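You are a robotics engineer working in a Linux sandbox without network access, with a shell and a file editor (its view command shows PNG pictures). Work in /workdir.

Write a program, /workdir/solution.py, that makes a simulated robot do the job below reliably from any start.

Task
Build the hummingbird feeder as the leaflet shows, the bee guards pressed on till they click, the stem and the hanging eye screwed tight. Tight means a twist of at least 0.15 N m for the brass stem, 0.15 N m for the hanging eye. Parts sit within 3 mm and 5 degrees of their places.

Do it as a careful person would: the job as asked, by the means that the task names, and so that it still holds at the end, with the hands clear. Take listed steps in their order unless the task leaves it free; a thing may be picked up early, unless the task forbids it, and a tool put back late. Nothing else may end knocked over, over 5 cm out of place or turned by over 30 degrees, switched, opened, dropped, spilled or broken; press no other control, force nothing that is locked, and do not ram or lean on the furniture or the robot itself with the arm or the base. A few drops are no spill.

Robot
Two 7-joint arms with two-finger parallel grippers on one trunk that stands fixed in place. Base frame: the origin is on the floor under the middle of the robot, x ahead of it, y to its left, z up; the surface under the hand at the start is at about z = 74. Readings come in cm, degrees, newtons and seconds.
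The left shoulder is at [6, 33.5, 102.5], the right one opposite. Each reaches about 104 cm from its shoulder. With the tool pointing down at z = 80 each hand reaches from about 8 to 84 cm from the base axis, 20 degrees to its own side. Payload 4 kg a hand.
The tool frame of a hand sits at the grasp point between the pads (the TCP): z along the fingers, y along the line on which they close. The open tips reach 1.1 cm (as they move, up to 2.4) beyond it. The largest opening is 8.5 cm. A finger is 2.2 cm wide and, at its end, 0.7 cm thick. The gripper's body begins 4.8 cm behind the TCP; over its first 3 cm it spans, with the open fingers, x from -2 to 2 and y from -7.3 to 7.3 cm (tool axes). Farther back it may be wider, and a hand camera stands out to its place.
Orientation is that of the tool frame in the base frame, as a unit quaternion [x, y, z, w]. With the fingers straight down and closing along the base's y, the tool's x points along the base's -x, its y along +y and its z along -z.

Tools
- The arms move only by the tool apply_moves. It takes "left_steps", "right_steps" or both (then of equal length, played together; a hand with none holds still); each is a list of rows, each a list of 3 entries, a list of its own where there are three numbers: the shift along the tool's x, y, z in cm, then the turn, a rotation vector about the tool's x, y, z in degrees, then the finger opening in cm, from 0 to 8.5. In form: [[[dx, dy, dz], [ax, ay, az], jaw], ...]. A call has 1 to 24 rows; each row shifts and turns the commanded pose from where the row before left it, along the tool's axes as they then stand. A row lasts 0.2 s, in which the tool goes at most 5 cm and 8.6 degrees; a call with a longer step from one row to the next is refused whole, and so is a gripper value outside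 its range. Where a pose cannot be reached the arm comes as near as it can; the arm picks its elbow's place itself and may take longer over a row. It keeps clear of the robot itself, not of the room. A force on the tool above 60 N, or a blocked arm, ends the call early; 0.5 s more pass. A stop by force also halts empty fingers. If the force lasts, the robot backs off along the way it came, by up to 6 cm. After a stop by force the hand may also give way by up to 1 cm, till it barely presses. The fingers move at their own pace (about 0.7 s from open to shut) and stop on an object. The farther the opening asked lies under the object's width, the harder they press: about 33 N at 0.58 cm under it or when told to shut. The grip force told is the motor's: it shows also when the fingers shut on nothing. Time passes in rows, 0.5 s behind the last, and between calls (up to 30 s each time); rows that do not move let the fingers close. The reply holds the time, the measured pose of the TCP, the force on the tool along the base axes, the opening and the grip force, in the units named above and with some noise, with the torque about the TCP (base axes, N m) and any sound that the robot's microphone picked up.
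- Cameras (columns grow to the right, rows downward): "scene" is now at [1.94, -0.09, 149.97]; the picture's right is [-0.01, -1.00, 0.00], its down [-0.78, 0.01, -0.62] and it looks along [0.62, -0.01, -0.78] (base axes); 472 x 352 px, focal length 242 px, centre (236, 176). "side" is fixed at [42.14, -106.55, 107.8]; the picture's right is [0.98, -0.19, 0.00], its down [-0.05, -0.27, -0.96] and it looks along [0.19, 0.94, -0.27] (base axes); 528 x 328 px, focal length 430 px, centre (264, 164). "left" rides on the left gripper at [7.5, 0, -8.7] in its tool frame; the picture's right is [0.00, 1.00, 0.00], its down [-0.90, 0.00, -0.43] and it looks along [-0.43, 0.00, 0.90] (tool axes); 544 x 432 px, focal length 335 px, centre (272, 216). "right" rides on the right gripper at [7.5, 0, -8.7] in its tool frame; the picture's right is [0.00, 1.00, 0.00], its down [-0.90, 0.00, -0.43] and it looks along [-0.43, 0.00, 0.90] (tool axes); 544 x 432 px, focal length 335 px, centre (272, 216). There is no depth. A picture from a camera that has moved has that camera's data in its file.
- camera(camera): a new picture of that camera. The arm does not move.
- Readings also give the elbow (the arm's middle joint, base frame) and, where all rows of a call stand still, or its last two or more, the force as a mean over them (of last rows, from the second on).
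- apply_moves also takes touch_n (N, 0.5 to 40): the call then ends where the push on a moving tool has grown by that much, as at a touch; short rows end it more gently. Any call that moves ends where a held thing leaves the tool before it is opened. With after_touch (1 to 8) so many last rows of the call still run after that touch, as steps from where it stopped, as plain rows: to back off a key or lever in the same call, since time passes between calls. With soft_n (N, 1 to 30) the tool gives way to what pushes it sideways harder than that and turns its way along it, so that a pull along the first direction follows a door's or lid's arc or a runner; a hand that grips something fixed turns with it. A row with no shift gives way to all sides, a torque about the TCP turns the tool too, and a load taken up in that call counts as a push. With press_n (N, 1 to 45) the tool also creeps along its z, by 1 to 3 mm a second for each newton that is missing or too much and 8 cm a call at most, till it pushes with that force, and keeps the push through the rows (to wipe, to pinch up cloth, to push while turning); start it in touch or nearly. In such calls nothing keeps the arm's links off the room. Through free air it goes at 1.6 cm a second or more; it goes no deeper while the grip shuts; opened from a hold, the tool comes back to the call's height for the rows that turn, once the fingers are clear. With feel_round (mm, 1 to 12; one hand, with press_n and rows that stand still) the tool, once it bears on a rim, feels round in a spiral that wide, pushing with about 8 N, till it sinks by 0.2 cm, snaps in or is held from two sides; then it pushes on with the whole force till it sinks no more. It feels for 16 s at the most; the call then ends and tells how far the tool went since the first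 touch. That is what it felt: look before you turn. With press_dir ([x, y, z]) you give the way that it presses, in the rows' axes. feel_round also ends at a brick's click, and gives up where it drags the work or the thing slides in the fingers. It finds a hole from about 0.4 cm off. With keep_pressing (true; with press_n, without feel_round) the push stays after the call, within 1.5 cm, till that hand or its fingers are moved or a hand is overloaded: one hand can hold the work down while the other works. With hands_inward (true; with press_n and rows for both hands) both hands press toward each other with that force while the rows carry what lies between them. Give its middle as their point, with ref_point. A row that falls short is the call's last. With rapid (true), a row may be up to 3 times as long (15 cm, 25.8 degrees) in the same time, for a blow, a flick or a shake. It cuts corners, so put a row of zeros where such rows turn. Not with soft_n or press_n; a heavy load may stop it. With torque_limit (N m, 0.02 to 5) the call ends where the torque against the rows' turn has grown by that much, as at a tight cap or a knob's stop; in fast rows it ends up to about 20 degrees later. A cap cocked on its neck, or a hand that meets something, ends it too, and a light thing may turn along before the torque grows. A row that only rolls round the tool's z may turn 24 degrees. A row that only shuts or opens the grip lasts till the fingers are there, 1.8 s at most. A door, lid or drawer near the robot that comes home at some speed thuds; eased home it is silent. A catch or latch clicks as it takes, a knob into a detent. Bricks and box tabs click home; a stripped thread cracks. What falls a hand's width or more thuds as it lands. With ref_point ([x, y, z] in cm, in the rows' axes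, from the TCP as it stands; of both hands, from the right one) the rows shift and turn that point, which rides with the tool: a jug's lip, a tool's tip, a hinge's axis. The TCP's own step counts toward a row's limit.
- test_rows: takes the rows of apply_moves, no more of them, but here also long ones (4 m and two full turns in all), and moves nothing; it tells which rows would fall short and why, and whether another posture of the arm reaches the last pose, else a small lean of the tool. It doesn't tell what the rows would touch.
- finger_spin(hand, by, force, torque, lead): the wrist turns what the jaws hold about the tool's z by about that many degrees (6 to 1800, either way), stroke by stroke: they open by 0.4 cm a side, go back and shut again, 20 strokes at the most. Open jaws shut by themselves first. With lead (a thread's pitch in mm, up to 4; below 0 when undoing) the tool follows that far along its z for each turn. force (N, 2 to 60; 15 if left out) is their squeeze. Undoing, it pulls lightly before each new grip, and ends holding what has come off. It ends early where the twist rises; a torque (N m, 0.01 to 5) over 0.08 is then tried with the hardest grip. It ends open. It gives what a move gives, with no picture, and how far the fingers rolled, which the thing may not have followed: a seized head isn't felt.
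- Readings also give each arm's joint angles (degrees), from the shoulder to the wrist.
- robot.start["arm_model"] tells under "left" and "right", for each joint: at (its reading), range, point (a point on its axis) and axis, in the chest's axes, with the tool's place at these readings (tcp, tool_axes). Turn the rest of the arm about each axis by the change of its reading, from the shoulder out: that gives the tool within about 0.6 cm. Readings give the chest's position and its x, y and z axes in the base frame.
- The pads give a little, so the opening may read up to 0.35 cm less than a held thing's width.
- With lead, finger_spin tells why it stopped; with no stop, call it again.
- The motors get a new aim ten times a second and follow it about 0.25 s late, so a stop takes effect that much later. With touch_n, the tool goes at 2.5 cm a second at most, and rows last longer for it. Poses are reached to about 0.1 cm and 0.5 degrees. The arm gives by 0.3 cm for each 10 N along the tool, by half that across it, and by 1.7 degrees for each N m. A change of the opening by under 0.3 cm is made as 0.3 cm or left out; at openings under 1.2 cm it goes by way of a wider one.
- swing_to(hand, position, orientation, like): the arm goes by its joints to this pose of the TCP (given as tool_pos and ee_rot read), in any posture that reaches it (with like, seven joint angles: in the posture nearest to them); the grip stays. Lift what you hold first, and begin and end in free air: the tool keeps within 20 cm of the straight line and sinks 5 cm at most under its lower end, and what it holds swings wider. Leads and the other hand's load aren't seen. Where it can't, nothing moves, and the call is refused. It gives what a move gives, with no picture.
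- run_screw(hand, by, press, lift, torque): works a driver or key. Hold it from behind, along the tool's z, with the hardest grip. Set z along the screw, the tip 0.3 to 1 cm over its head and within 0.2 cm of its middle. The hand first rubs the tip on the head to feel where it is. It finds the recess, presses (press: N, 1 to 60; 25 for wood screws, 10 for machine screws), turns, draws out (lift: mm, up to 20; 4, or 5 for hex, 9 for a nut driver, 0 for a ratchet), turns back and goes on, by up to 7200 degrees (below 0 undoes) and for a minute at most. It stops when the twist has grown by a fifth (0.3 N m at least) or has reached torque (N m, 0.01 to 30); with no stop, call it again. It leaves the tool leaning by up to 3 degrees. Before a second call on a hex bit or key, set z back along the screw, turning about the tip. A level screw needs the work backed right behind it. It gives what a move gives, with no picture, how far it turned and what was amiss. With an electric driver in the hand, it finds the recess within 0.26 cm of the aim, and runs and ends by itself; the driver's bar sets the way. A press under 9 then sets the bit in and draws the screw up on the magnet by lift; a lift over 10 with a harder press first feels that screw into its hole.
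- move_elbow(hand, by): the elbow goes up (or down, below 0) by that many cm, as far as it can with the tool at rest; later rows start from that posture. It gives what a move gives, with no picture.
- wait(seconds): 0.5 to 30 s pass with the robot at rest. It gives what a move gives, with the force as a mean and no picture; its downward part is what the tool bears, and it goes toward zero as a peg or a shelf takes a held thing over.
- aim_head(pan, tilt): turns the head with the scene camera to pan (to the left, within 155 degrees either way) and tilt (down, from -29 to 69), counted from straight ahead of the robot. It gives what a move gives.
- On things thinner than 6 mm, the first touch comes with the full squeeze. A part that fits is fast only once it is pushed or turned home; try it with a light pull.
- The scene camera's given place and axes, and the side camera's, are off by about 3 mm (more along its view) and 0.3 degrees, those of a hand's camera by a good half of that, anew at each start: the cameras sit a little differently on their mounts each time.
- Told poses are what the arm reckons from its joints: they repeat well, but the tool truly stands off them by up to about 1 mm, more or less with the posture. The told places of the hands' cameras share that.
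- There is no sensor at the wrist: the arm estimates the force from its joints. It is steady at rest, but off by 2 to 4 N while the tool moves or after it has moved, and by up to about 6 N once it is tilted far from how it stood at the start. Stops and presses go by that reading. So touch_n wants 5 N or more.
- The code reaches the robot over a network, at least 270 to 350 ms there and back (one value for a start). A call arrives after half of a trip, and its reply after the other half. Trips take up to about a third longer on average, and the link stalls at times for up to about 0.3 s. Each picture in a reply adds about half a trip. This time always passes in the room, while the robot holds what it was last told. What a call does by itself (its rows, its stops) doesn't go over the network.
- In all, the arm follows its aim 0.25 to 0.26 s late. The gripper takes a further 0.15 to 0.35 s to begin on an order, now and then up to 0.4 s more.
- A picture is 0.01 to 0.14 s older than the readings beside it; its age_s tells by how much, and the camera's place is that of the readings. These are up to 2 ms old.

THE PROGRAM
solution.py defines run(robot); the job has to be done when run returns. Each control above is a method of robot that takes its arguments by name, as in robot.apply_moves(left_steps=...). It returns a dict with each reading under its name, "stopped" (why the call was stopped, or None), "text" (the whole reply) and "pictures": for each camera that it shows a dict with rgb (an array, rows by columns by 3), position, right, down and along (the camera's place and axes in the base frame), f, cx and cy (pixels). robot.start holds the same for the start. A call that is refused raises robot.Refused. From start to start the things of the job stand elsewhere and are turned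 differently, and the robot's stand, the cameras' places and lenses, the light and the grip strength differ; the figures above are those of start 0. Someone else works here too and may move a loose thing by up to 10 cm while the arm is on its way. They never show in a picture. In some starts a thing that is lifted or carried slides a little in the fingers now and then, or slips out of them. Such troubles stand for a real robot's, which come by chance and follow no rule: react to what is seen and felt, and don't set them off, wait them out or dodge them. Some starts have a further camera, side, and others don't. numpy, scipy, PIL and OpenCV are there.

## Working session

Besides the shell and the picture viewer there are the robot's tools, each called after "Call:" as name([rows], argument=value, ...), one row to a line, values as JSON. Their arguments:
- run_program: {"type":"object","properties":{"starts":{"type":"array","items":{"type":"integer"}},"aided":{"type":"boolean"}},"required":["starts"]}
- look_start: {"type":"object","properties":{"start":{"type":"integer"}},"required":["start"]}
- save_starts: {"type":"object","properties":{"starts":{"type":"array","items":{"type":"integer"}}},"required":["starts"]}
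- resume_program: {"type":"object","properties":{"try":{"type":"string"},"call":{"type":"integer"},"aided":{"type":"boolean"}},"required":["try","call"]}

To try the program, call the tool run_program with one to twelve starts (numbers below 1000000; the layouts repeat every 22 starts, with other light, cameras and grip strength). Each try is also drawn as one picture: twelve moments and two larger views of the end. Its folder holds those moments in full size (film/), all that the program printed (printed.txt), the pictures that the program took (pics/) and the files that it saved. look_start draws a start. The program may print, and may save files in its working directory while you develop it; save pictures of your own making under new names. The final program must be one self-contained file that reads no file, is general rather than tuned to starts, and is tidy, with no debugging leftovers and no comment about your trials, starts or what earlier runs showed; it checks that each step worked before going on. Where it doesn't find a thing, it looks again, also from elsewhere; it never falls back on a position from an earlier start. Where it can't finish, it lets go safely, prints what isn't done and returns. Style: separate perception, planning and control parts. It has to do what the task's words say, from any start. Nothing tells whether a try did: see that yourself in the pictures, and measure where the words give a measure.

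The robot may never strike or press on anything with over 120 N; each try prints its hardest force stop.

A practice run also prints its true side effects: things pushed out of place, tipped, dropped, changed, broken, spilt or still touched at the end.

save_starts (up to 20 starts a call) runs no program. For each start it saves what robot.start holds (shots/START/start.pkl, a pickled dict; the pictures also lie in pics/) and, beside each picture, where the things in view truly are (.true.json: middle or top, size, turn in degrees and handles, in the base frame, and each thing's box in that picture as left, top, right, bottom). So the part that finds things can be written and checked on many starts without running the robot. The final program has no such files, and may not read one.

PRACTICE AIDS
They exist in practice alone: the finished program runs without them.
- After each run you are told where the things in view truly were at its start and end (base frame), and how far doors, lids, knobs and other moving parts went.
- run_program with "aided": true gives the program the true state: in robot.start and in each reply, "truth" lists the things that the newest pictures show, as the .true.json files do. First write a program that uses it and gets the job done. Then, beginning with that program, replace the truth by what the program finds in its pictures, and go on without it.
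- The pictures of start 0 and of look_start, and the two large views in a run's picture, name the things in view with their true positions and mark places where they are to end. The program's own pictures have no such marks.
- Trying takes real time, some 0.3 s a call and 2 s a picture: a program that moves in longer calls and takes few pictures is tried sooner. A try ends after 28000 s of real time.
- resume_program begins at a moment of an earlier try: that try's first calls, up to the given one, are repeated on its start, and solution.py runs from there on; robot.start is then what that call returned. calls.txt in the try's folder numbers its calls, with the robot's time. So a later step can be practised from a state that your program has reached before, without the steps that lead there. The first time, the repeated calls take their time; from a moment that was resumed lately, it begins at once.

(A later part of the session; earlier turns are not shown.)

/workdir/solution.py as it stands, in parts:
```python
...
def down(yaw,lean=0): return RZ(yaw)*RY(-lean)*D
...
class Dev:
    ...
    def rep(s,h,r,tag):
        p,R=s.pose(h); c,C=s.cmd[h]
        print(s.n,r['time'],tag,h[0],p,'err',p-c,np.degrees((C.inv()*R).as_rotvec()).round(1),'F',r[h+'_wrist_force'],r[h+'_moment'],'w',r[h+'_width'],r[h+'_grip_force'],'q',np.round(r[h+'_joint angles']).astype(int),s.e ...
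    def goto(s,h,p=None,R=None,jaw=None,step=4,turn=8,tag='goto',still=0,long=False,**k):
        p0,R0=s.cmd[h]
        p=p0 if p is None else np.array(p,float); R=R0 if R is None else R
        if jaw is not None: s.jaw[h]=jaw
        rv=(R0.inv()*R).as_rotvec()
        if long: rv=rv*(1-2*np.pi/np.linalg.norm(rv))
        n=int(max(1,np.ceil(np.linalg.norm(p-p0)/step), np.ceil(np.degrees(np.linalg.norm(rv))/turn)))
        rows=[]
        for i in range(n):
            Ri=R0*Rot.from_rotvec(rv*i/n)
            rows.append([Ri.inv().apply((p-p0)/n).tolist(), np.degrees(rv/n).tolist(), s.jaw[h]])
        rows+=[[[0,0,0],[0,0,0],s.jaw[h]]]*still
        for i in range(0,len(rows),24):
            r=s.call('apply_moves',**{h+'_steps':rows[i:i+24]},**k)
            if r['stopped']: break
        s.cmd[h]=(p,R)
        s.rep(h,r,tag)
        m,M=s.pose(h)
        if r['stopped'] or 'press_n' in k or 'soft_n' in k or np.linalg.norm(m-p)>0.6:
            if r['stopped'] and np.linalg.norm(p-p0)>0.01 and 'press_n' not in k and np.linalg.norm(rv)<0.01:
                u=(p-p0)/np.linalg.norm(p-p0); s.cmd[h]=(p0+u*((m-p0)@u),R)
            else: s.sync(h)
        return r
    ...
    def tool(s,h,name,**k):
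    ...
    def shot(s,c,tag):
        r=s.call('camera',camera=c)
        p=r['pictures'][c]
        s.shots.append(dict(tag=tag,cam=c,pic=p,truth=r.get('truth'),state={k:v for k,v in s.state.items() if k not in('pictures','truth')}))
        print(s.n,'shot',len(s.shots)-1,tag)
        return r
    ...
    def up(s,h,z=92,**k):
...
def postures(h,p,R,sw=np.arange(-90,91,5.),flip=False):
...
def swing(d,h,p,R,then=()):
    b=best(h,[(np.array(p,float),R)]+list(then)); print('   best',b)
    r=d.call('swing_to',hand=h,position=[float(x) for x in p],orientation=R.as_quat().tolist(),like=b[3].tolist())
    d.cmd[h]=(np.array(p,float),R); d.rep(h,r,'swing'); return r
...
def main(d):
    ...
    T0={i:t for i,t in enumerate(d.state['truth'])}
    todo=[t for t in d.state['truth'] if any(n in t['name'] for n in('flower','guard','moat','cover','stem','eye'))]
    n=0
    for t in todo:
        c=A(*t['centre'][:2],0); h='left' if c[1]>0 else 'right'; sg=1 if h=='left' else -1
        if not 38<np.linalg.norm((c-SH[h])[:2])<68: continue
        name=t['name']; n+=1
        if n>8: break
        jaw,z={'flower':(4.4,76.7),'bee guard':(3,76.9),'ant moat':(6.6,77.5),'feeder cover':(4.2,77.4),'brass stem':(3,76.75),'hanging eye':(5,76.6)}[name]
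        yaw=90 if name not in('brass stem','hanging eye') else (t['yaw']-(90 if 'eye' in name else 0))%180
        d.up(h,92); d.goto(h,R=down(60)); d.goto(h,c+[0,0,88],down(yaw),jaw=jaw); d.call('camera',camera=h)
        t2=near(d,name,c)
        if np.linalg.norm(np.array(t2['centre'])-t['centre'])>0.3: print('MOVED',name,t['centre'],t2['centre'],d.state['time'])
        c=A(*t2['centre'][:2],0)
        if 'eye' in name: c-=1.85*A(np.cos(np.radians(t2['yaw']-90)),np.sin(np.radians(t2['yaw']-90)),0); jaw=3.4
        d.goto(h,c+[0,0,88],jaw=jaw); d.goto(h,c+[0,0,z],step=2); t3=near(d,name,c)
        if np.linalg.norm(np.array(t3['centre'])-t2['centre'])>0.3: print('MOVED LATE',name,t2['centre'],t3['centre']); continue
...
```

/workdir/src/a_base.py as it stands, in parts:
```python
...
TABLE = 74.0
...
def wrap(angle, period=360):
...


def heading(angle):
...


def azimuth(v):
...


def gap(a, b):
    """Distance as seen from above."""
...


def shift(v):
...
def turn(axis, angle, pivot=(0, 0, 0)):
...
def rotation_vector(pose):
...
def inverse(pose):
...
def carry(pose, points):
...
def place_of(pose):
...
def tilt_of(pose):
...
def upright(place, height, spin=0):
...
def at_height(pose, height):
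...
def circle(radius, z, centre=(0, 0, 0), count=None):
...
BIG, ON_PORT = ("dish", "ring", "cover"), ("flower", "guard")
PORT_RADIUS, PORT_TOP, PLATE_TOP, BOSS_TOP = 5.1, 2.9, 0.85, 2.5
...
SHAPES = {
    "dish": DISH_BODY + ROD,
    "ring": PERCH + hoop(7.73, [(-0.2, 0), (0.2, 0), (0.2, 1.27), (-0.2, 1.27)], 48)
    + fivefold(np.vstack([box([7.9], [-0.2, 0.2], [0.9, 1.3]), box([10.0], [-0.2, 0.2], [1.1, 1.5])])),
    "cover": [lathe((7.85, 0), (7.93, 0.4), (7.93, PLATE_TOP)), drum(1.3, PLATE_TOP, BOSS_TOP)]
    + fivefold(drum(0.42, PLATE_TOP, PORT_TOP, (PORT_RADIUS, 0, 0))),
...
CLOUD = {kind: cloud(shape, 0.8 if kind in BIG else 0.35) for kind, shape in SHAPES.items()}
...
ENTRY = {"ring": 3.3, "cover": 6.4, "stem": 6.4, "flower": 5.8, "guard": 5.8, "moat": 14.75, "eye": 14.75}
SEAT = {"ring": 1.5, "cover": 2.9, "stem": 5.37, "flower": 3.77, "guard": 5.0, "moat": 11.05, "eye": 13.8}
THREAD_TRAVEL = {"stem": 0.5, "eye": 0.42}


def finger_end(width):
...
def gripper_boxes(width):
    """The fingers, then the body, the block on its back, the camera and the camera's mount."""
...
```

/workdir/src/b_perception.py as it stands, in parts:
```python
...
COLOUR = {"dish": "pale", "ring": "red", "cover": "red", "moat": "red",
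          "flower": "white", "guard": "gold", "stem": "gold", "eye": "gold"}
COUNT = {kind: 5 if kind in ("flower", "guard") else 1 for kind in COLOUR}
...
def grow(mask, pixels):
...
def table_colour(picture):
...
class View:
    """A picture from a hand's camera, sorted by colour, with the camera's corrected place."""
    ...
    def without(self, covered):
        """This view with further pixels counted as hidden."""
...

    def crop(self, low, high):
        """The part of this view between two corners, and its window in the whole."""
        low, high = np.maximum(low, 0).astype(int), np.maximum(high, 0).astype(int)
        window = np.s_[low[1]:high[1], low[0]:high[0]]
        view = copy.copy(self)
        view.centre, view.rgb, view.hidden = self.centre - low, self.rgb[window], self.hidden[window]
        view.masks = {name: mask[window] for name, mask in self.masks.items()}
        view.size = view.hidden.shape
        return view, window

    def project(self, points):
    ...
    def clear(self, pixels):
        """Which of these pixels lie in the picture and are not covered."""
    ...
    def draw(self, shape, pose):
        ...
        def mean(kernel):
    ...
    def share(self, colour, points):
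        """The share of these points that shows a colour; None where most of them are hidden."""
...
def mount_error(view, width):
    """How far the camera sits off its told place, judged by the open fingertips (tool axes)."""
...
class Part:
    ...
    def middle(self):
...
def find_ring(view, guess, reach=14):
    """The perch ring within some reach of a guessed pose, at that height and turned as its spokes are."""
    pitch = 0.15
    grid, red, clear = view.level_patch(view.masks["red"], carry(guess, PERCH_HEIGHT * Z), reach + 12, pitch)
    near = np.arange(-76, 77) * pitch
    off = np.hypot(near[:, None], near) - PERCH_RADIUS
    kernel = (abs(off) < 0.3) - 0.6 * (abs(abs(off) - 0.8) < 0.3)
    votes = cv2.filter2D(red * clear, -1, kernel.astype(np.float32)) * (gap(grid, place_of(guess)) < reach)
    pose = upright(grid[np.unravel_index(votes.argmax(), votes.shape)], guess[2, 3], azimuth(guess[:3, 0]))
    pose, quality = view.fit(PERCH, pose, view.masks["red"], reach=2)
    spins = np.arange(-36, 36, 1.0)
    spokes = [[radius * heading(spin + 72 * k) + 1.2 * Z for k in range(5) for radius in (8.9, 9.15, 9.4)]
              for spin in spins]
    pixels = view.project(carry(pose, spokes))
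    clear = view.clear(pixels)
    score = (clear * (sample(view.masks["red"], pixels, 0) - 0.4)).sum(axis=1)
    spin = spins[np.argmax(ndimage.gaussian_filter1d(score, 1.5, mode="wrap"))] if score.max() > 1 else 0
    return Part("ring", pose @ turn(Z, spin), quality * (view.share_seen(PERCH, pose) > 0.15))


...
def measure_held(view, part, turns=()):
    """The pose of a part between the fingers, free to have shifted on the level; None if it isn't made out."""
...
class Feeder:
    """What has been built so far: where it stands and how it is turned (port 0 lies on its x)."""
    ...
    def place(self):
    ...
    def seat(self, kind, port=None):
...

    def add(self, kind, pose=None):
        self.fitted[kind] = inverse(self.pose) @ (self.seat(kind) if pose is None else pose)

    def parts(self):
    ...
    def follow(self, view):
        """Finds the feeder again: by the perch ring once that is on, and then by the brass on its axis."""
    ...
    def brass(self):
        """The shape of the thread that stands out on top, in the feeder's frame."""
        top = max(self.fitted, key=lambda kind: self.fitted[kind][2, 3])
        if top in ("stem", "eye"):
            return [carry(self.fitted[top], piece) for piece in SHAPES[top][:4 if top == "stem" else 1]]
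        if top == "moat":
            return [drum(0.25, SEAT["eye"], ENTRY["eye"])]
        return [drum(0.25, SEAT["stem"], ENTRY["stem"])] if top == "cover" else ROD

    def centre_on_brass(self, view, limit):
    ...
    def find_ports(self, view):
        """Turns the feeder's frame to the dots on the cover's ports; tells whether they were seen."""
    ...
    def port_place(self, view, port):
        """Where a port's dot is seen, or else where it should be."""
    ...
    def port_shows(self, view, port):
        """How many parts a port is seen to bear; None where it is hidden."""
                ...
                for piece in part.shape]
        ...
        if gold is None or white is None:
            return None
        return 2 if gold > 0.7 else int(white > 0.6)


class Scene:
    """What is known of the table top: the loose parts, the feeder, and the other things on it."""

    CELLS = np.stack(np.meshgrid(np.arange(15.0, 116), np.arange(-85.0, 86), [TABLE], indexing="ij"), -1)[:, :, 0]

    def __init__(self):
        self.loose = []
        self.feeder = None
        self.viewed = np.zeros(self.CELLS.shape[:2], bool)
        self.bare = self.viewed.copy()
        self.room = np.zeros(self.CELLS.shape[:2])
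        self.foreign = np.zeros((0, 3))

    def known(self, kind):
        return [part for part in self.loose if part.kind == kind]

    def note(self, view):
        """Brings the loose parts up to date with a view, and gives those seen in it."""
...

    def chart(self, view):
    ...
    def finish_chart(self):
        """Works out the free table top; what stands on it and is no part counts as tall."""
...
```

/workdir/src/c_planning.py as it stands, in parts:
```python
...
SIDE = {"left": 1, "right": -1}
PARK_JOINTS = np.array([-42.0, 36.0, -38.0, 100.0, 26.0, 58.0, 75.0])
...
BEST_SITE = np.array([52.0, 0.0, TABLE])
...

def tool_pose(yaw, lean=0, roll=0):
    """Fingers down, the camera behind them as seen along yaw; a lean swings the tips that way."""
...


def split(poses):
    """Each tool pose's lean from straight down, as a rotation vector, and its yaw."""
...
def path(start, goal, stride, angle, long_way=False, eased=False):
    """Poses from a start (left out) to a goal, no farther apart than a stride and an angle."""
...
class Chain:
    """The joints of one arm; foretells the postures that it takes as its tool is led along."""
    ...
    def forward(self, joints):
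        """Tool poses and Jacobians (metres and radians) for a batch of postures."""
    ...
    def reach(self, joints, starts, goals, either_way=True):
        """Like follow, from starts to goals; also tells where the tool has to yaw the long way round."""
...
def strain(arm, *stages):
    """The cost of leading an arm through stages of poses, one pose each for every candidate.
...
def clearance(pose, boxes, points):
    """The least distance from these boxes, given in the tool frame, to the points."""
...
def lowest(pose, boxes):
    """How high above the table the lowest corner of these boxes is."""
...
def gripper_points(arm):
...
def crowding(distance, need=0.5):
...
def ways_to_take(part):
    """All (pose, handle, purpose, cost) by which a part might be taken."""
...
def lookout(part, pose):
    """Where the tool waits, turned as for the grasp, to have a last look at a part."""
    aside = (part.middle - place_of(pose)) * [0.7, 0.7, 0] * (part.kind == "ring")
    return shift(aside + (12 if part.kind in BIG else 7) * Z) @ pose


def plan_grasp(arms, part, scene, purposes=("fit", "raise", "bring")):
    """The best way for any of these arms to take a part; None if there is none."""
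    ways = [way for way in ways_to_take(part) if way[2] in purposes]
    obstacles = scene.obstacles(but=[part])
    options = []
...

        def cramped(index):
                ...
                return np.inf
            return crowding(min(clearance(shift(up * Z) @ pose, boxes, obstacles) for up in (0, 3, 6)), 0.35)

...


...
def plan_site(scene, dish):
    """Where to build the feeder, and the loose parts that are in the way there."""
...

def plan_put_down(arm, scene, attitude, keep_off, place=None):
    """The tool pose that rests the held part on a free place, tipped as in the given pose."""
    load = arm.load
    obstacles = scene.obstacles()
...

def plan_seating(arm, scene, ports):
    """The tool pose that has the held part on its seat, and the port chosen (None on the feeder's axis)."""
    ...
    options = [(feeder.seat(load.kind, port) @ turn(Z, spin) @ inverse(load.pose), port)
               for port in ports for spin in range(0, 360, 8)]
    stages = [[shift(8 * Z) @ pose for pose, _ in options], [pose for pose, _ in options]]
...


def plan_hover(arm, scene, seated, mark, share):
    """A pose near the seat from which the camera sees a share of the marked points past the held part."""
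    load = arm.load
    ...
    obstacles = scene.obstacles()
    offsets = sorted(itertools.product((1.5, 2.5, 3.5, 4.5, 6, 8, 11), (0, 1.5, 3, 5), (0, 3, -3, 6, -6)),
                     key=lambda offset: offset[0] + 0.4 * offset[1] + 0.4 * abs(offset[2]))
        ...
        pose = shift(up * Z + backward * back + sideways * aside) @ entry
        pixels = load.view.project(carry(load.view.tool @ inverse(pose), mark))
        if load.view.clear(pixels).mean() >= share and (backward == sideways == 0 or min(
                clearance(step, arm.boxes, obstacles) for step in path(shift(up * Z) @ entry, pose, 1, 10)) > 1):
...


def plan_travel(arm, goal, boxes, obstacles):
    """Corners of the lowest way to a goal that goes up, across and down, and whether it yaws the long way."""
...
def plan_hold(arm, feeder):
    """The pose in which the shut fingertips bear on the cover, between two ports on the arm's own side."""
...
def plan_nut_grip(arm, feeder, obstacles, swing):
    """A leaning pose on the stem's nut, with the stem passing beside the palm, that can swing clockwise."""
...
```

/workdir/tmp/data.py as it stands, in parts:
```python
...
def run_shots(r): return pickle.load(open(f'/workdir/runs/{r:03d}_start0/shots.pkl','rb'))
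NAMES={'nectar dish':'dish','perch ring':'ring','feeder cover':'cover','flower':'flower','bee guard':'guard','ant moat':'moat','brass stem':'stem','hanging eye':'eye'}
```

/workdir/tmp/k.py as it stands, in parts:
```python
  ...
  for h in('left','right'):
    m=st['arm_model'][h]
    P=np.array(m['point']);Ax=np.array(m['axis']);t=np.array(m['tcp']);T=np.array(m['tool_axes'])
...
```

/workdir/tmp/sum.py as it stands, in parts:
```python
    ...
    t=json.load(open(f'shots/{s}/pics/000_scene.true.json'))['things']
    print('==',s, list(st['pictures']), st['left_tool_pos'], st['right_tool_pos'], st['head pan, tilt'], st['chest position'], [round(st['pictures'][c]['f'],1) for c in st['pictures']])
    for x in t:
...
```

```bash
cd /workdir; cat > src/d_control.py <<'EOF'


# ======================================================================================
# Control
# ======================================================================================

NAME = {"dish": "nectar dish", "ring": "perch ring", "cover": "cover", "stem": "brass stem",
        "flower": "flower", "guard": "bee guard", "moat": "ant moat", "eye": "hanging eye"}
OPEN, SHUT = 8.5, 0.0
SEARCH = [(0, 0), (0.17, 0), (-0.17, 0), (0, 0.17), (0, -0.17)]
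SNAP_FORCE, HOLD_FORCE, GIVE = 26, 20, 0.06
TURNING_GRIP = {"stem": (12.8, 3.2), "eye": (18.4, 4.5)}
TIGHT = 0.2
SURVEYS = [(32, (50, 72), (8, 30, 52)), (25, (40, 58, 76), (-4, 18, 40, 56))]


class Trouble(Exception):
    """A step went wrong; it may be tried again."""


class Link:
    """The robot and its latest readings."""

    def __init__(self, robot):
        self.robot = robot
        self.readings = dict(robot.start)

    def call(self, name, **arguments):
        try:
            reply = getattr(self.robot, name)(**arguments)
        except self.robot.Refused as refusal:
            raise Trouble(f"the robot refused: {refusal}") from refusal
        self.readings.update(reply)
        return reply


@dataclass
class Load:
    """A part in a hand: its pose in the tool frame, and how it is to rest when it is put down."""
    kind: str
    pose: np.ndarray
    attitude: np.ndarray
    width: float
    release: float
    view: View = None


class Arm:
    """One arm with its gripper and its camera."""

    def __init__(self, link, hand):
        self.link, self.hand = link, hand
        chest = shift(link.readings["chest position"])
        chest[:3, :3] = np.transpose(link.readings["chest axes"])
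        self.chain = Chain(link.readings["arm_model"][hand], chest)
        self.home = shift([40, 48 * SIDE[hand], TABLE + 26]) @ tool_pose(90 * SIDE[hand])
        self.jaw = OPEN
        self.load = None
        self.table = None
        self.mount_error = np.zeros(3)

    def reading(self, name):
        return np.array(self.link.readings[f"{self.hand}_{name}"], float)

    @property
    def pose(self):
        pose = shift(self.reading("tool_pos"))
        pose[:3, :3] = Rotation.from_quat(self.reading("ee_rot")).as_matrix()
        return pose

    @property
    def joints(self):
        return self.reading("joint angles")

    @property
    def width(self):
        return float(self.reading("width"))

    @property
    def held(self):
        return Part(self.load.kind, self.pose @ self.load.pose)

    @property
    def boxes(self):
        """The room that the gripper and its load take up."""
        boxes = gripper_boxes(max(self.width, self.jaw))
        if self.load:
            points = carry(self.load.pose, CLOUD[self.load.kind])
            boxes.append(np.c_[points.min(axis=0), points.max(axis=0)])
        return boxes

    def picture(self):
        return self.link.call("camera", camera=self.hand)["pictures"][self.hand]

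    def view_of(self, picture):
        return View(picture, self.pose, self.width, self.table, self.mount_error)

    def look(self):
        return self.view_of(self.picture())

    def play(self, poses, jaws=None, **options):
        """Leads the tool through poses, one row each; gives the last reply."""
        steps = [inverse(before) @ after for before, after in zip([self.pose, *poses], poses)]
        rows = [[place_of(step).tolist(), rotation_vector(step).tolist(), jaw]
                for step, jaw in zip(steps, jaws or [self.jaw] * len(steps))]
        for first in range(0, len(rows), 24):
            reply = self.link.call("apply_moves", **{f"{self.hand}_steps": rows[first:first + 24]}, **options)
            if self.load and self.width < 0.55 * self.load.width:
                kind, self.load = self.load.kind, None
                raise Trouble(f"the {NAME[kind]} slipped out of the fingers")
            if reply["stopped"]:
                break
        return reply

    def move(self, *corners, long_way=False):
        """Goes through free air by straight legs; with long_way, the second leg yaws the long way round."""
        poses = [self.pose]
        for number, corner in enumerate(corners):
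            if not np.allclose(corner, poses[-1], atol=1e-3) or len(corners) == 1:
                poses += list(path(poses[-1], corner, 3 if self.load else 4.5, 8, long_way and number == 1, True))
        reply = self.play(poses[1:] or poses)
        if reply["stopped"] or np.linalg.norm(place_of(self.pose) - place_of(corners[-1])) > 2.5:
            raise Trouble(f"the {self.hand} arm didn't get through: {reply['stopped']}")

    def settle(self, pose):
        """Goes to a nearby pose and takes out what is left of the error."""
        for _ in range(3):
            error = inverse(self.pose) @ pose
            if np.linalg.norm(place_of(error)) > 0.07 or np.linalg.norm(rotation_vector(error)) > 0.5:
                self.move(pose)

    def feel(self, goal, force, stride=0.25):
        """Goes toward a goal, but stops at a touch of this force."""
        length = np.linalg.norm(place_of(goal) - place_of(self.pose))
        return self.play(path(self.pose, goal, max(stride, length / 23), 4), touch_n=force)

    def rise(self, height):
        self.move(shift(height * Z) @ self.pose)

    def grip(self, jaw):
        self.jaw = jaw
        self.play([self.pose] * 2)

    def let_go(self):
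        release, self.load = self.load.release, None
        self.grip(release)

    def twist_released(self, jaw):
        """Opens the fingers; gives the clockwise twist in N m that they bore till then."""
        self.link.call("wait", seconds=0.5)
        before = self.reading("moment")[2]
        self.grip(jaw)
        self.link.call("wait", seconds=0.5)
        return before - self.reading("moment")[2]

    def unwind(self):
        """At home, brings the joints back to their usual posture."""
        if abs(self.joints - PARK_JOINTS).max() > 25:
            self.link.call("swing_to", hand=self.hand, position=place_of(self.home).tolist(),
                           orientation=Rotation.from_matrix(self.home[:3, :3]).as_quat().tolist(),
                           like=PARK_JOINTS.tolist())


class Job:
    """Carries out the leaflet's steps, checks each, and tries again where one fails."""

    def __init__(self, robot):
        self.link = Link(robot)
        self.arms = {hand: Arm(self.link, hand) for hand in SIDE}
        self.arm = self.arms["left"]
        self.scene = Scene()
        self.site = BEST_SITE

    @property
    def feeder(self):
        return self.scene.feeder

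    def other(self, arm):
        return next(other for other in self.arms.values() if other is not arm)

    # ---- getting about

    def travel(self, arm, goal, jaw=None):
        arm.jaw = arm.jaw if jaw is None else jaw
        obstacles = np.vstack([self.scene.obstacles(), gripper_points(self.other(arm))])
        plan = plan_travel(arm, goal, arm.boxes, obstacles)
        if plan is None:
            raise Trouble(f"no free way for the {arm.hand} arm")
        first, second, long_way = plan
        arm.move(first, second, goal, long_way=long_way)

    def park(self, arm):
        if gap(place_of(arm.pose), place_of(arm.home)) > 3 or arm.pose[2, 3] < arm.home[2, 3] - 3:
            try:
                self.travel(arm, arm.home)
            except Trouble:
                arm.move(at_height(arm.pose, max(arm.pose[2, 3], arm.home[2, 3])))
        arm.unwind()

    def use(self, hand):
        """Gives the arm that is to work next, with the other one out of its way."""
        self.arm = self.arms[hand]
        self.park(self.other(self.arm))
        return self.arm

    # ---- looking

    def sweep(self, height, rows, columns):
        """Leads each camera over its half of the table; gives every arm that has got to a stop."""
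        for hand, side in SIDE.items():
            arm = self.use(hand)
            self.park(arm)
            for number, x in enumerate(rows):
                for y in columns[::1 if number % 2 else -1]:
                    try:
                        self.travel(arm, shift([x, side * y, TABLE + height]) @ tool_pose(90 * side), OPEN)
                    except Trouble:
                        continue
                    yield arm

    def first_look(self):
        """Learns the cameras' places and colours, the table top and where the parts lie."""
        shots = [(arm, arm.picture(), arm.pose, arm.width) for arm in self.sweep(*SURVEYS[0])]
        for arm in self.arms.values():
            own = [shot[1:] for shot in shots if shot[0] is arm]
            arm.table = np.median([table_colour(picture) for picture, _, _ in own], axis=0)
            arm.mount_error = np.median([mount_error(View(*shot, arm.table), shot[2])[0] for shot in own], axis=0)
            for shot in own:
                view = View(*shot, arm.table, arm.mount_error)
                self.scene.note(view)
                self.scene.chart(view)
        self.scene.finish_chart()

    def look_over(self, place, height=22, yaw=None):
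        """A view of a place from above."""
        hand = self.arm.hand if SIDE[self.arm.hand] * place[1] > -12 else self.other(self.arm).hand
        arm = self.use(hand)
        pose = plan_look(arm, place, height, yaw)
        if pose is None:
            raise Trouble("no way to look there")
        self.travel(arm, pose, OPEN)
        return arm.look()

    def search(self, kind):
        """Looks over the table till as many parts of a kind are known as are still needed."""
        for survey in SURVEYS[::-1]:
            stops = self.sweep(*survey)
            while self.scene.missing(kind) and (arm := next(stops, None)):
                self.scene.note(arm.look())

    def find_feeder(self):
        """Finds the feeder again and sees what its ports bear."""
        for height, yaw in ((26, None), (32, 90), (32, -90)):
            view = self.look_over(self.feeder.place, height, yaw)
            if self.feeder.follow(view):
                self.scene.note(view)
                return view
        raise Trouble("the feeder isn't to be seen")

    # ---- handling loose parts

    def plan_take(self, parts):
        """One of these parts and a grasp for it, if need be from the arms' home postures."""
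        for _ in range(2):
            for part in sorted(parts, key=lambda part: gap(part.middle, place_of(self.arm.pose))):
                grasp = plan_grasp(self.arms.values(), part, self.scene)
                if grasp:
                    return part, grasp
            self.park(self.arm)
        raise Trouble(f"no way to take the {NAME[parts[0].kind]}")

    def sight(self, arm, part):
        """The part as seen from close by, in place of what was known of it."""
        if part in self.scene.loose:
            self.scene.loose.remove(part)
        for rise in (0, 7, 9):
            if rise:
                arm.jaw = OPEN
                arm.rise(rise)
            seen = [found for found in self.scene.note(arm.look())
                    if found.kind == part.kind and gap(found.middle, part.middle) < 12]
            if seen:
                return min(seen, key=lambda found: gap(found.middle, part.middle))
        raise Trouble(f"the {NAME[part.kind]} isn't where it was")

    def take(self, parts):
        """Grips one of these parts; gives the arm, and what the grasp is good for."""
        for _ in range(4):
            expected, grasp = self.plan_take(parts)
            arm = self.use(grasp.hand)
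            self.travel(arm, lookout(expected, grasp.pose), grasp.handle.opening)
            parts = [self.sight(arm, expected)]
            grasp = plan_grasp([arm], parts[0], self.scene)
            if grasp and gap(parts[0].middle, expected.middle) < 2.5:
                self.pinch(arm, parts[0], grasp)
                return arm, grasp.purpose
        raise Trouble(f"the {NAME[parts[0].kind]} can't be got at")

    def pinch(self, arm, part, grasp):
        handle = grasp.handle
        above = shift(max(2.5, part.points[:, 2].max() - TABLE - handle.floor + 1) * Z) @ grasp.pose
        self.travel(arm, above, handle.opening)
        arm.settle(above)
        if arm.feel(grasp.pose, 9, 0.5)["stopped"] and arm.pose[2, 3] > grasp.pose[2, 3] + 0.4:
            raise Trouble(f"the fingers met something over the {NAME[part.kind]}")
        arm.grip(SHUT)
        self.scene.remove(part)
        if abs(arm.width - handle.width) > 0.2 + 0.12 * handle.width:
            arm.grip(handle.opening)
            self.scene.loose.append(part)
            raise Trouble(f"the fingers missed the {NAME[part.kind]}")
        pose = centred(part, grasp, arm.pose)
        view = arm.look()
        measured = measure_held(view, Part(part.kind, pose))
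        raising = grasp.purpose == "raise"
        arm.load = Load(part.kind, inverse(arm.pose) @ (pose if measured is None else measured),
                        np.eye(4) if raising else part.pose, arm.width,
                        handle.opening + 1.8 * (raising and part.kind == "eye"))
        arm.load.view = view.behind(arm.held)

    def put_down(self, arm, place=None):
        """Rests the held part on the table, at the given place or a free one within easy reach."""
        pose = plan_put_down(arm, self.scene, self.site if self.feeder is None else self.feeder.place, place)
        if pose is None:
            raise Trouble(f"no place to put the {NAME[arm.load.kind]}")
        self.travel(arm, shift(1.5 * Z) @ pose)
        arm.feel(shift(-0.25 * Z) @ pose, 7, 0.15)
        part = arm.held
        self.scene.loose.append(part)
        arm.let_go()
        arm.rise(max(3, part.points[:, 2].max() - lowest(arm.pose, arm.boxes) - TABLE + 1.5))
        return part

    def fetch(self, kind):
        """Gets a part into a hand so that it can be fitted, after standing it up or bringing it nearer."""
        self.search(kind)
        parts = self.scene.known(kind)
        if not parts:
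            raise Trouble(f"no {NAME[kind]} is to be seen")
        for _ in range(4):
            arm, purpose = self.take(parts)
            if purpose == "fit" and (kind == "dish" or plan_seating(arm, self.scene)):
                return arm
            parts = [self.put_down(arm)]
        raise Trouble(f"no fit grip on the {NAME[kind]}")

    # ---- fitting

    def place_dish(self):
        """Clears a site between the arms and stands the dish on it."""
        self.search("dish")
        for dish in self.scene.known("dish")[:1]:
            self.site, in_the_way = plan_site(self.scene, dish)
            for part in in_the_way:
                self.put_down(self.take([part])[0])
            if gap(self.site, dish.middle) > 1:
                self.put_down(self.fetch("dish"), self.site)
        self.scene.note(self.look_over(self.site))
        for dish in self.scene.known("dish"):
            if gap(self.site, dish.middle) < 2:
                self.scene.remove(dish)
                self.scene.feeder = Feeder(dish.middle)
                return
        raise Trouble("the dish isn't on its site")

    def line_up(self, arm):
        """Brings the held part near its seat and sights both; gives the seated tool pose and the port."""
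        load = arm.load
        for _ in range(3):
            plan = plan_seating(arm, self.scene)
            if plan is None:
                break
            seated, port = plan
            self.travel(arm, plan_hover(arm, self.scene, seated, self.feeder.marks(port)))
            view = arm.look()
            pose = measure_held(view, arm.held)
            if pose is None or gap(place_of(pose), place_of(arm.held.pose)) > 0.15:
                raise Trouble(f"the {NAME[load.kind]} has slid in the fingers")
            view = view.behind(arm.held)
            if not self.feeder.follow(view):
                raise Trouble("the feeder isn't where it was")
            target = self.feeder.place if port is None else self.feeder.port_place(view, port)
            miss = (target - place_of(seated @ load.pose)) * [1, 1, 0]
            if np.linalg.norm(miss) < 1:
                return shift(miss) @ seated, port
        raise Trouble(f"the {NAME[load.kind]} can't be brought over its place")

    def insert(self, arm, seated):
        """Lowers the held part till it rests, a little aside each time that it catches on the way in."""
        kind = arm.load.kind
        rest = shift(SHORT_OF_SEAT.get(kind, 0) * Z) @ seated
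        entry = shift((ENTRY[kind] - SEAT[kind] + 0.6) * Z) @ seated
        arm.move(at_height(entry, max(arm.pose[2, 3], entry[2, 3])), entry)
        for x, y in SEARCH:
            aside = shift([x, y, 0])
            arm.settle(aside @ entry)
            arm.feel(shift(-(0.5 if kind in THREAD_TRAVEL else 0.25) * Z) @ aside @ rest, 11, 0.15)
            if arm.pose[2, 3] < rest[2, 3] + 0.3:
                return
            arm.move(at_height(arm.pose, entry[2, 3]))
        raise Trouble(f"the {NAME[kind]} doesn't go on")

    def press_home(self, arm):
        for force in (SNAP_FORCE, SNAP_FORCE + 7):
            text = arm.feel(shift(-(force * GIVE + 0.8) * Z) @ arm.pose, force, 0.11)["text"]
            if "snap" in text or "click" in text:
                return
        raise Trouble("the bee guard didn't click")

    def fit(self, kind):
        arm = self.fetch(kind)
        seated, port = self.line_up(arm)
        self.insert(arm, seated)
        if kind == "guard":
            self.press_home(arm)
        part = arm.held
        if kind in THREAD_TRAVEL:
            arm.load = None
            self.feeder.add(kind)
            self.stroke(arm, arm.pose, TURNING_GRIP[kind][1])
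            return
        arm.let_go()
        self.feeder.add(kind, part.pose, port)
        arm.rise(7)
        self.confirm(arm, kind, port)

    def confirm(self, arm, kind, port):
        """Checks in a picture, and if need be in more, that a part is on its seat."""
        for yaw in (0, 90, -90) if kind in BIG else (None, 90, -90):
            view = arm.look() if yaw is None else self.look_over(self.feeder.place, 20, yaw or None)
            if self.feeder.shows(view, kind, port):
                return
        self.feeder.drop(kind, port)
        raise Trouble(f"the {NAME[kind]} isn't seen on its place")

    # ---- screwing

    def stroke(self, arm, start, opening):
        """Grips at a pose, gives half a turn under a light push, lets go and turns back."""
        arm.jaw = opening
        turns = [turn(Z, -22.5 * step, place_of(start)) @ start for step in range(9)]
        closing = [start] * 2 if arm.width > opening - 0.5 else []
        poses = closing + [shift(-0.4 * Z * bool(closing)) @ pose for pose in turns] + [turns[-1]] + turns[::-1]
        jaws = ([opening, SHUT] if closing else []) + [SHUT] * 10 + [opening] * 9
        if arm.play(poses, jaws)["stopped"]:
            raise Trouble("a turn was stopped")

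    def turning_pose(self, arm, kind):
        """Moves the open hand onto the feeder's axis, to turn the part on top."""
        height, opening = TURNING_GRIP[kind]
        if gap(place_of(arm.pose), self.feeder.place) > 1.5:
            raise Trouble(f"the hand is off the {NAME[kind]}")
        return upright(self.feeder.place, TABLE + height) @ tool_pose(split(arm.pose[None])[1][0])

    def screw_down(self, kind):
        """Turns a part down its thread till the whole feeder turns along with it."""
        arm = self.arm
        for _ in range(16):
            spin = azimuth(self.feeder.pose[:3, 0])
            if not self.feeder.follow(arm.look()):
                raise Trouble("the feeder isn't to be seen")
            if abs(wrap(azimuth(self.feeder.pose[:3, 0]) - spin, 72)) > 14:
                return
            self.stroke(arm, self.turning_pose(arm, kind), TURNING_GRIP[kind][1])
        raise Trouble(f"the {NAME[kind]} doesn't come down on its thread")

    def hold_down(self, arm):
        """Presses the cover down with the shut fingertips."""
        pose = plan_hold(arm, self.feeder)
        if pose is None:
            raise Trouble("no way to hold the feeder")
        self.travel(arm, pose @ shift(-12 * Z), SHUT)
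        arm.settle(shift(2.5 * Z) @ pose)
        arm.feel(shift(-0.6 * Z) @ pose, 6)
        if abs(arm.pose[2, 3] - pose[2, 3]) > 0.7:
            raise Trouble("the holding fingers didn't meet the cover")
        arm.feel(shift(-HOLD_FORCE * GIVE * Z) @ arm.pose, 1.5 * HOLD_FORCE)

    def tighten(self, kind):
        """Tightens a part while the other hand holds the feeder, till the twist is measured to be enough."""
        arm, holder = self.arm, self.other(self.arm)
        if kind == "stem":
            arm.rise(9)
            view = arm.look()
            if not (self.feeder.follow(view) and self.feeder.find_ports(view)):
                raise Trouble("the cover's ports aren't to be seen")
        self.hold_down(holder)
        if kind == "stem":
            start, opening, swing = plan_nut_grip(arm, self.feeder, self.obstacles_for_nut(holder), 70), 3.8, 70
            if start is None:
                raise Trouble("no way to grip the stem's nut")
            self.travel(arm, shift(12 * Z) @ start, opening)
            arm.settle(shift(3 * Z) @ start)
            arm.feel(start, 10)
        else:
            start, opening, swing = self.turning_pose(arm, kind), TURNING_GRIP[kind][1], 28
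        for _ in range(8):
            arm.settle(start)
            arm.grip(SHUT)
            arc = [turn(Z, -swing * share, self.feeder.place) @ arm.pose for share in np.linspace(0, 1, 22)]
            arm.play(arc, torque_limit=0.5)
            twist = arm.twist_released(opening)
            print(f"The {NAME[kind]} took a twist of {twist:.2f} N m.")
            if twist >= TIGHT:
                break
            if kind == "eye":
                start = arm.pose
            else:
                arm.play(arc[::-3])
        arm.rise(12 if kind == "stem" else 5)
        holder.rise(3)
        holder.move(holder.pose @ shift(-10 * Z))
        if twist < TIGHT:
            raise Trouble(f"the {NAME[kind]} isn't tight")

    def obstacles_for_nut(self, holder):
        return np.vstack([self.scene.obstacles(but=["stem", "cover", "dish"]), gripper_points(holder)])

    # ---- the whole

    def recover(self):
        """Empties the hands, draws them clear, and looks again at what may have changed."""
        for arm in (self.arm, self.other(self.arm)):
            if arm.load:
                self.put_down(arm)
            elif arm.pose[2, 3] < TABLE + 22:
                arm.grip(max(arm.jaw, min(arm.width + 1.5, OPEN)))
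                arm.rise(8)
        self.scene.note(self.look_over(place_of(self.arm.pose)))
        if self.feeder:
            self.find_feeder()

    def attempt(self, step, *arguments):
        for number in range(5):
            try:
                if number:
                    self.recover()
                return step(*arguments)
            except Trouble as trouble:
                print(f"Trouble: {trouble}.")
                last = trouble
        raise last

    def steps(self):
        yield "the nectar dish set in place", self.place_dish, ()
        for kind in ("ring", "cover", "stem", *5 * ["flower"], *5 * ["guard"], "moat", "eye"):
            yield f"{NAME[kind]} put on", self.fit, (kind,)
            if kind in THREAD_TRAVEL:
                yield f"{NAME[kind]} screwed down", self.screw_down, (kind,)
                yield f"{NAME[kind]} tightened", self.tighten, (kind,)

    def build(self):
        left = list(self.steps())
        try:
            self.first_look()
            while left:
                self.attempt(left[0][1], *left[0][2])
                left.pop(0)
            print("The feeder is built.")
        except Trouble:
            print("Not done: " + ", ".join(step[0] for step in left) + ".")
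        for arm in (self.arm, self.other(self.arm)):
            self.park(arm)


def run(robot):
    Job(robot).build()
EOF
python3 - <<'EOF'
import re
p='/workdir/src/b_perception.py'; s=open(p).read()
s=s.replace('''    def crop(self, low, high):''','''    def behind(self, part):
        """This view with what a part covers counted as hidden."""
        return self.without(grow(self.draw(part.shape, part.pose), 4))

    def crop(self, low, high):''')
s=s.replace('''    def add(self, kind, pose=None):
        self.fitted[kind] = inverse(self.pose) @ (self.seat(kind) if pose is None else pose)
''','''    def add(self, kind, pose=None, port=None):
        """Enters a part on its seat, turned as in the given pose."""
        if port is None:
            spin = 0 if pose is None else azimuth(pose[:3, 0]) - azimuth(self.pose[:3, 0])
            self.fitted[kind] = shift(SEAT[kind] * Z) @ turn(Z, spin * (kind != "cover"))
        else:
            self.ports[port] += 1

    def drop(self, kind, port):
        if port is None:
            del self.fitted[kind]
        else:
            self.ports[port] -= 1

    def count(self, kind):
        return sum(part.kind == kind for part in self.parts())

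    def free_ports(self, kind):
        if kind not in ON_PORT:
            return [None]
        return [port for port, count in enumerate(self.ports) if count == ON_PORT.index(kind)]

    def marks(self, port):
        """The points that have to be seen to find a port or the axis."""
        if port is None:
            return carry(self.pose, np.vstack(self.brass()))
        return carry(self.seat("cover", port), circle(0.6, PORT_TOP))
''')
s=s.replace('''        if top in ("stem", "eye"):
            return [carry(self.fitted[top], piece) for piece in SHAPES[top][:4 if top == "stem" else 1]]
''','''        if top == "stem":
            return [carry(self.fitted[top], piece) for piece in SHAPES[top][2:]]
''')
s=s.replace('''        return 2 if gold > 0.7 else int(white > 0.6)
''','''        return 2 if gold > 0.7 else int(white > 0.6)

    def shows(self, view, kind, port):
        """Whether a part is seen on its seat."""
        if kind == "ring":
            ring = find_ring(view, self.part("ring").pose, 3)
            if not self.centre_on_brass(view, 1.5) or ring.quality < 0.6 or gap(ring.middle, self.place) > 0.3:
                return False
            self.fitted["ring"] = inverse(self.pose) @ ring.pose
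            return True
        if not self.follow(view):
            return False
        if port is not None:
            return self.port_shows(view, port) == self.ports[port]
        if kind == "cover":
            return self.find_ports(view)
        return (view.share(COLOUR[kind], carry(self.part(kind).pose, circle(1.8, 2.5))) or 0) > 0.8
''')
s=s.replace('''    def note(self, view):''','''    def missing(self, kind):
        """Whether a part of this kind is neither fitted nor known to lie somewhere."""
        return len(self.known(kind)) + (self.feeder.count(kind) if self.feeder else 0) < COUNT[kind]

    def remove(self, part):
        self.loose = [old for old in self.loose if gap(old.middle, part.middle) > 1.5]

    def note(self, view):''')
open(p,'w').write(s)
p='/workdir/src/c_planning.py'; s=open(p).read()
s=s.replace('''    return shift(aside + (12 if part.kind in BIG else 7) * Z) @ pose
''','''    return shift(aside + (6 if part.kind in BIG else 1.5) * Z) @ pose @ shift(-6 * Z)


def centred(part, grasp, tool):
    """The pose of a part once the fingers, shutting at this tool pose, have drawn it to their middle."""
    across = tool[:3, 1]
    return shift(across * (across @ (place_of(tool) - place_of(grasp.pose))) * [1, 1, 0]) @ part.pose


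def plan_look(arm, place, height, yaw=None):
    """A pose from which the camera sees a place from above, at the given yaw or an easy one."""
    poses, costs = [], []
    for angle, lean in itertools.product(range(0, 360, 30), (0, 15, -15, 30)):
        eye = np.array([*place[:2], TABLE + height + 8.7]) - np.tan(np.radians(15 + lean)) * (height + 8) * heading(angle)
        poses.append(shift(eye) @ tool_pose(angle, lean) @ shift([-7.5, 0, 8.7]))
        costs.append(abs(lean) / 5 + (0 if yaw is None else abs(wrap(angle - yaw)) / 20))
    costs = costs + strain(arm, poses)
    return poses[costs.argmin()] if np.isfinite(costs.min()) else None
''')
s=s.replace('''def plan_grasp(arms, part, scene, purposes=("fit", "raise", "bring")):''','''def plan_grasp(arms, part, scene):''')
s=s.replace('''    ways = [way for way in ways_to_take(part) if way[2] in purposes]
    obstacles = scene.obstacles(but=[part])''','''    ways = ways_to_take(part)
    obstacles = scene.obstacles(but=[old for old in scene.loose if gap(old.middle, part.middle) < 1.5])''')
s=s.replace('''            return crowding(min(clearance(shift(up * Z) @ pose, boxes, obstacles) for up in (0, 3, 6)), 0.35)''','''            stops = [shift(up * Z) @ pose for up in (0, 3, 6)] + [lookout(part, pose)]
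            return crowding(min(clearance(stop, boxes, obstacles) for stop in stops), 0.35)''')
s=s.replace('''def plan_put_down(arm, scene, attitude, keep_off, place=None):
    """The tool pose that rests the held part on a free place, tipped as in the given pose."""
    load = arm.load''','''def plan_put_down(arm, scene, keep_off, place=None):
    """The tool pose that rests the held part on the given place, or else on a free one."""
    load, attitude = arm.load, arm.load.attitude''')
s=s.replace('''def plan_seating(arm, scene, ports):''','''def plan_seating(arm, scene):''')
s=s.replace('''for port in ports for spin in range(0, 360, 8)]''','''for port in feeder.free_ports(load.kind) for spin in range(0, 360, 8)]''')
s=s.replace('''def plan_hover(arm, scene, seated, mark, share):
    """A pose near the seat from which the camera sees a share of the marked points past the held part."""''','''def plan_hover(arm, scene, seated, marks):
    """A pose near the seat from which the camera sees the marked points past the held part."""''')
s=s.replace('''(0, 1.5, 3, 5), (0, 3, -3, 6, -6)),''','''(0, 1.5, 3, 5), (0, 3, -3, 6, -6, 12, -12, 15, -15)),''')
s=s.replace('''        pixels = load.view.project(carry(load.view.tool @ inverse(pose), mark))
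        if load.view.clear(pixels).mean() >= share and''','''        pixels = load.view.project(carry(load.view.tool @ inverse(pose), marks))
        if all(load.view.clear(pixels + side).all() for side in ((8, 8), (8, -8), (-8, 8), (-8, -8))) and''')
open(p,'w').write(s)
p='/workdir/src/a_base.py'; s=open(p).read()
s=s.replace('''THREAD_TRAVEL = {"stem": 0.5, "eye": 0.42}
''','''THREAD_TRAVEL = {"stem": 0.5, "eye": 0.42}
SHORT_OF_SEAT = {"guard": 0.2, **THREAD_TRAVEL}
''')
open(p,'w').write(s)
EOF
cat > src/e_dev.py <<'EOF'


# ---- development only
import pickle, sys, time, traceback
np.set_printoptions(suppress=True, precision=2, linewidth=200)
_LOG = open("log.txt", "w"); _SHOTS = []; _N = [0]; _JOB = []
_KIND = {'nectar dish':'dish','perch ring':'ring','feeder cover':'cover','flower':'flower','bee guard':'guard','ant moat':'moat','brass stem':'stem','hanging eye':'eye'}
_print = print
def log(*a): _print(*a, file=_LOG, flush=True)
def print(*a): _print(_N[0], *a); log('>>>', *a)
def _stack():
    f = sys._getframe(2); names = []
    while f:
        n = f.f_code.co_name
        if n not in ('call', 'play', 'wrapped', 'attempt', 'build', 'run', '<module>', 'picture', '<listcomp>', '_call') and 'self' in f.f_locals and isinstance(f.f_locals['self'], (Job, Arm)): names.append(n)
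        f = f.f_back
    return '.'.join(names[::-1])
_call0 = Link.call
def _call(self, name, **k):
    _N[0] += 1
    try: r = _call0(self, name, **k)
    except Trouble as t: log(_N[0], _stack(), name, 'REFUSED', t); _N[0] -= 1; raise
    R = self.readings
    if name == 'camera':
        h = k['camera']; arm = _JOB[0].arms.get(h)
        pic = dict(r['pictures'][h]); pic['rgb'] = cv2.imencode('.png', pic['rgb'])[1]
        _SHOTS.append(dict(n=_N[0], tag=_stack(), cam=h, pic=pic, truth=r.get('truth'), tool=arm.pose, width=arm.width, table=arm.table, mount=arm.mount_error,
                           load=arm.load and (arm.load.kind, arm.load.pose), feeder=_JOB[0].feeder and (_JOB[0].feeder.pose.copy(), dict(_JOB[0].feeder.fitted), list(_JOB[0].feeder.ports))))
        log(_N[0], _stack(), 'shot', len(_SHOTS) - 1)
    else:
        h = k.get('hand') or ('left' if 'left_steps' in k else 'right' if 'right_steps' in k else _JOB[0].arm.hand)
        arm = _JOB[0].arms[h]; lean, yaw = split(arm.pose[None])
        extra = ' | '.join(l[:70] for l in r['text'].split('\n') if l and not l.startswith(('left_', 'right_', 'chest', 'head pan', 'time')) and 'joints allow' not in l)
        log(_N[0], _stack(), f"{R['time']:.0f}s", h[0], len(k.get(h + '_steps', ())), place_of(arm.pose), f'y{yaw[0]:.0f} l{np.degrees(np.linalg.norm(lean)):.1f}', 'w', arm.width, 'F', np.round(arm.reading('wrist_force')).astype(int), 'M', arm.reading('moment')[2], 'q', np.round(arm.joints).astype(int), extra)
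    return r
Link.call = _call
def _truth(kind, p):
    T = [t for t in (_JOB[0].link.readings.get('truth') or []) if _KIND.get(t['name']) == kind]
    if not T: return ''
    t = min(T, key=lambda t: gap(t['centre'], p)); return f"true {t['centre']} yaw {t['yaw']} tilt {t['tilt']} err {(np.asarray(p) - t['centre'])[:2]}"
def _trace(owner, name, show):
    f = globals()[name] if owner is None else getattr(owner, name)
    def wrapped(*a, **k):
        t = time.process_time(); r = f(*a, **k); text = show(r, *a)
        if text is not None: log('     ', name, f'({time.process_time() - t:.1f})', text)
        return r
    if owner is None: globals()[name] = wrapped
    else: setattr(owner, name, wrapped)
def _p(part): return f'{part.kind} {part.middle} t{tilt_of(part.pose):.0f} q{part.quality:.2f} {_truth(part.kind, part.middle)}'
def _t(pose):
    if pose is None: return 'None'
    lean, yaw = split(pose[None]); return f'{place_of(pose)} y{yaw[0]:.0f} l{np.degrees(np.linalg.norm(lean)):.0f}'
_trace(Job, 'sight', lambda r, *a: _p(r))
_trace(Job, 'first_look', lambda r, j: f'{[a.mount_error for a in j.arms.values()]} foreign {len(j.scene.foreign)}\n' + '\n'.join('         ' + _p(p) for p in j.scene.loose))
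_trace(None, 'plan_grasp', lambda r, arms, part, s: f'{part.kind} ' + (f'{r.hand} {r.purpose} {r.cost:.1f} {_t(r.pose)}' if r else 'None'))
_trace(None, 'plan_site', lambda r, *a: f'{r[0]} {[p.kind for p in r[1]]}')
_trace(None, 'plan_seating', lambda r, *a: f'{_t(r[0])} port {r[1]}' if r else 'None')
for _n in ('plan_put_down', 'plan_hold', 'plan_nut_grip'): _trace(None, _n, lambda r, *a: _t(r))
_trace(None, 'measure_held', lambda r, v, part: 'None' if r is None else f'shift {place_of(r) - place_of(part.pose)} ' + _p(Part(part.kind, r)))
_trace(Feeder, 'follow', lambda r, f, v: f"{r} {f.place[:2]} spin {azimuth(f.pose[:3, 0]):.1f} {_truth('dish', f.place)}")
_trace(Feeder, 'centre_on_brass', lambda r, f, *a: None if r else 'no')
_trace(Feeder, 'find_ports', lambda r, f, v: f"{r} spin {azimuth(f.pose[:3, 0]):.1f} {_truth('cover', f.place)}")
_trace(Feeder, 'port_place', lambda r, f, v, port: f"{r} off {r - f.seat('cover', port)[:3, 3] - PORT_TOP * Z}")
_trace(Feeder, 'shows', lambda r, f, v, kind, port: f"{kind} {r} {_truth(kind, place_of(f.seat(kind, port)))}")
def run(robot):
    job = Job(robot); _JOB.append(job); t = time.time()
    try: job.build()
    except Exception: log(traceback.format_exc()); _print(traceback.format_exc()[-700:])
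    finally:
        pickle.dump(_SHOTS, open('shots.pkl', 'wb')); _print(f"{_N[0]} calls, {job.link.readings['time']:.0f} s robot, {time.time() - t:.0f} s real")
EOF
cat > mk.sh <<'EOF'
#!/bin/bash
cd /workdir
cat src/a_base.py src/b_perception.py src/c_planning.py src/d_control.py > feeder.py
if [ "$1" = final ]; then cp feeder.py solution.py; else cat feeder.py src/e_dev.py > solution.py; fi
python3 -c "import ast;ast.parse(open('solution.py').read())"
EOF
chmod +x mk.sh; ./mk.sh; cat > tmp/t_plan.py <<'EOF'
import sys,pickle,time; sys.path[:0]=['/workdir','/workdir/tmp']
from feeder import *
import lay, data
np.set_printoptions(suppress=True,precision=1,linewidth=200)
class Mock:
    Refused=RuntimeError
    def __init__(s,st): s.start=st
st=pickle.load(open('shots/0/start.pkl','rb'))
job=Job(Mock(st))
for h,a in job.arms.items():
    print(a.chain.forward(PARK_JOINTS[None])[0][0].round(2))
    print(a.chain.reach(a.joints,a.pose,a.home[None]))
    print(a.chain.follow(PARK_JOINTS[None],[a.home[None]]*3))
EOF
python3 tmp/t_plan.py
```

```text
[[ 0.1 -1.  -0.1 46.3]
 [-1.  -0.1 -0.  46. ]
 [-0.   0.1 -1.  87.4]
 [ 0.   0.   0.   1. ]]
(array([[-26. ,  11.6,  -2.3, 102.3,   0.5,  66.1, 113.5]]), array([30.1]), array([False]))
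(array([[-62.5,  17.8, -49.8, 101.2,  14.6,  67.8,  98.4]]), array([38.5]))
[[  0.1   1.   -0.1  46.3]
 [  1.   -0.1   0.  -46.1]
 [ -0.   -0.1  -1.   87.4]
 [  0.    0.    0.    1. ]]
(array([[-61.8,  17.6, -48.8, 101.1,  14.2,  67.7,  98.9]]), array([29.3]), array([False]))
(array([[-62.5,  17.9, -49.8, 101.1,  14.7,  67.8,  98.4]]), array([38.5]))
```

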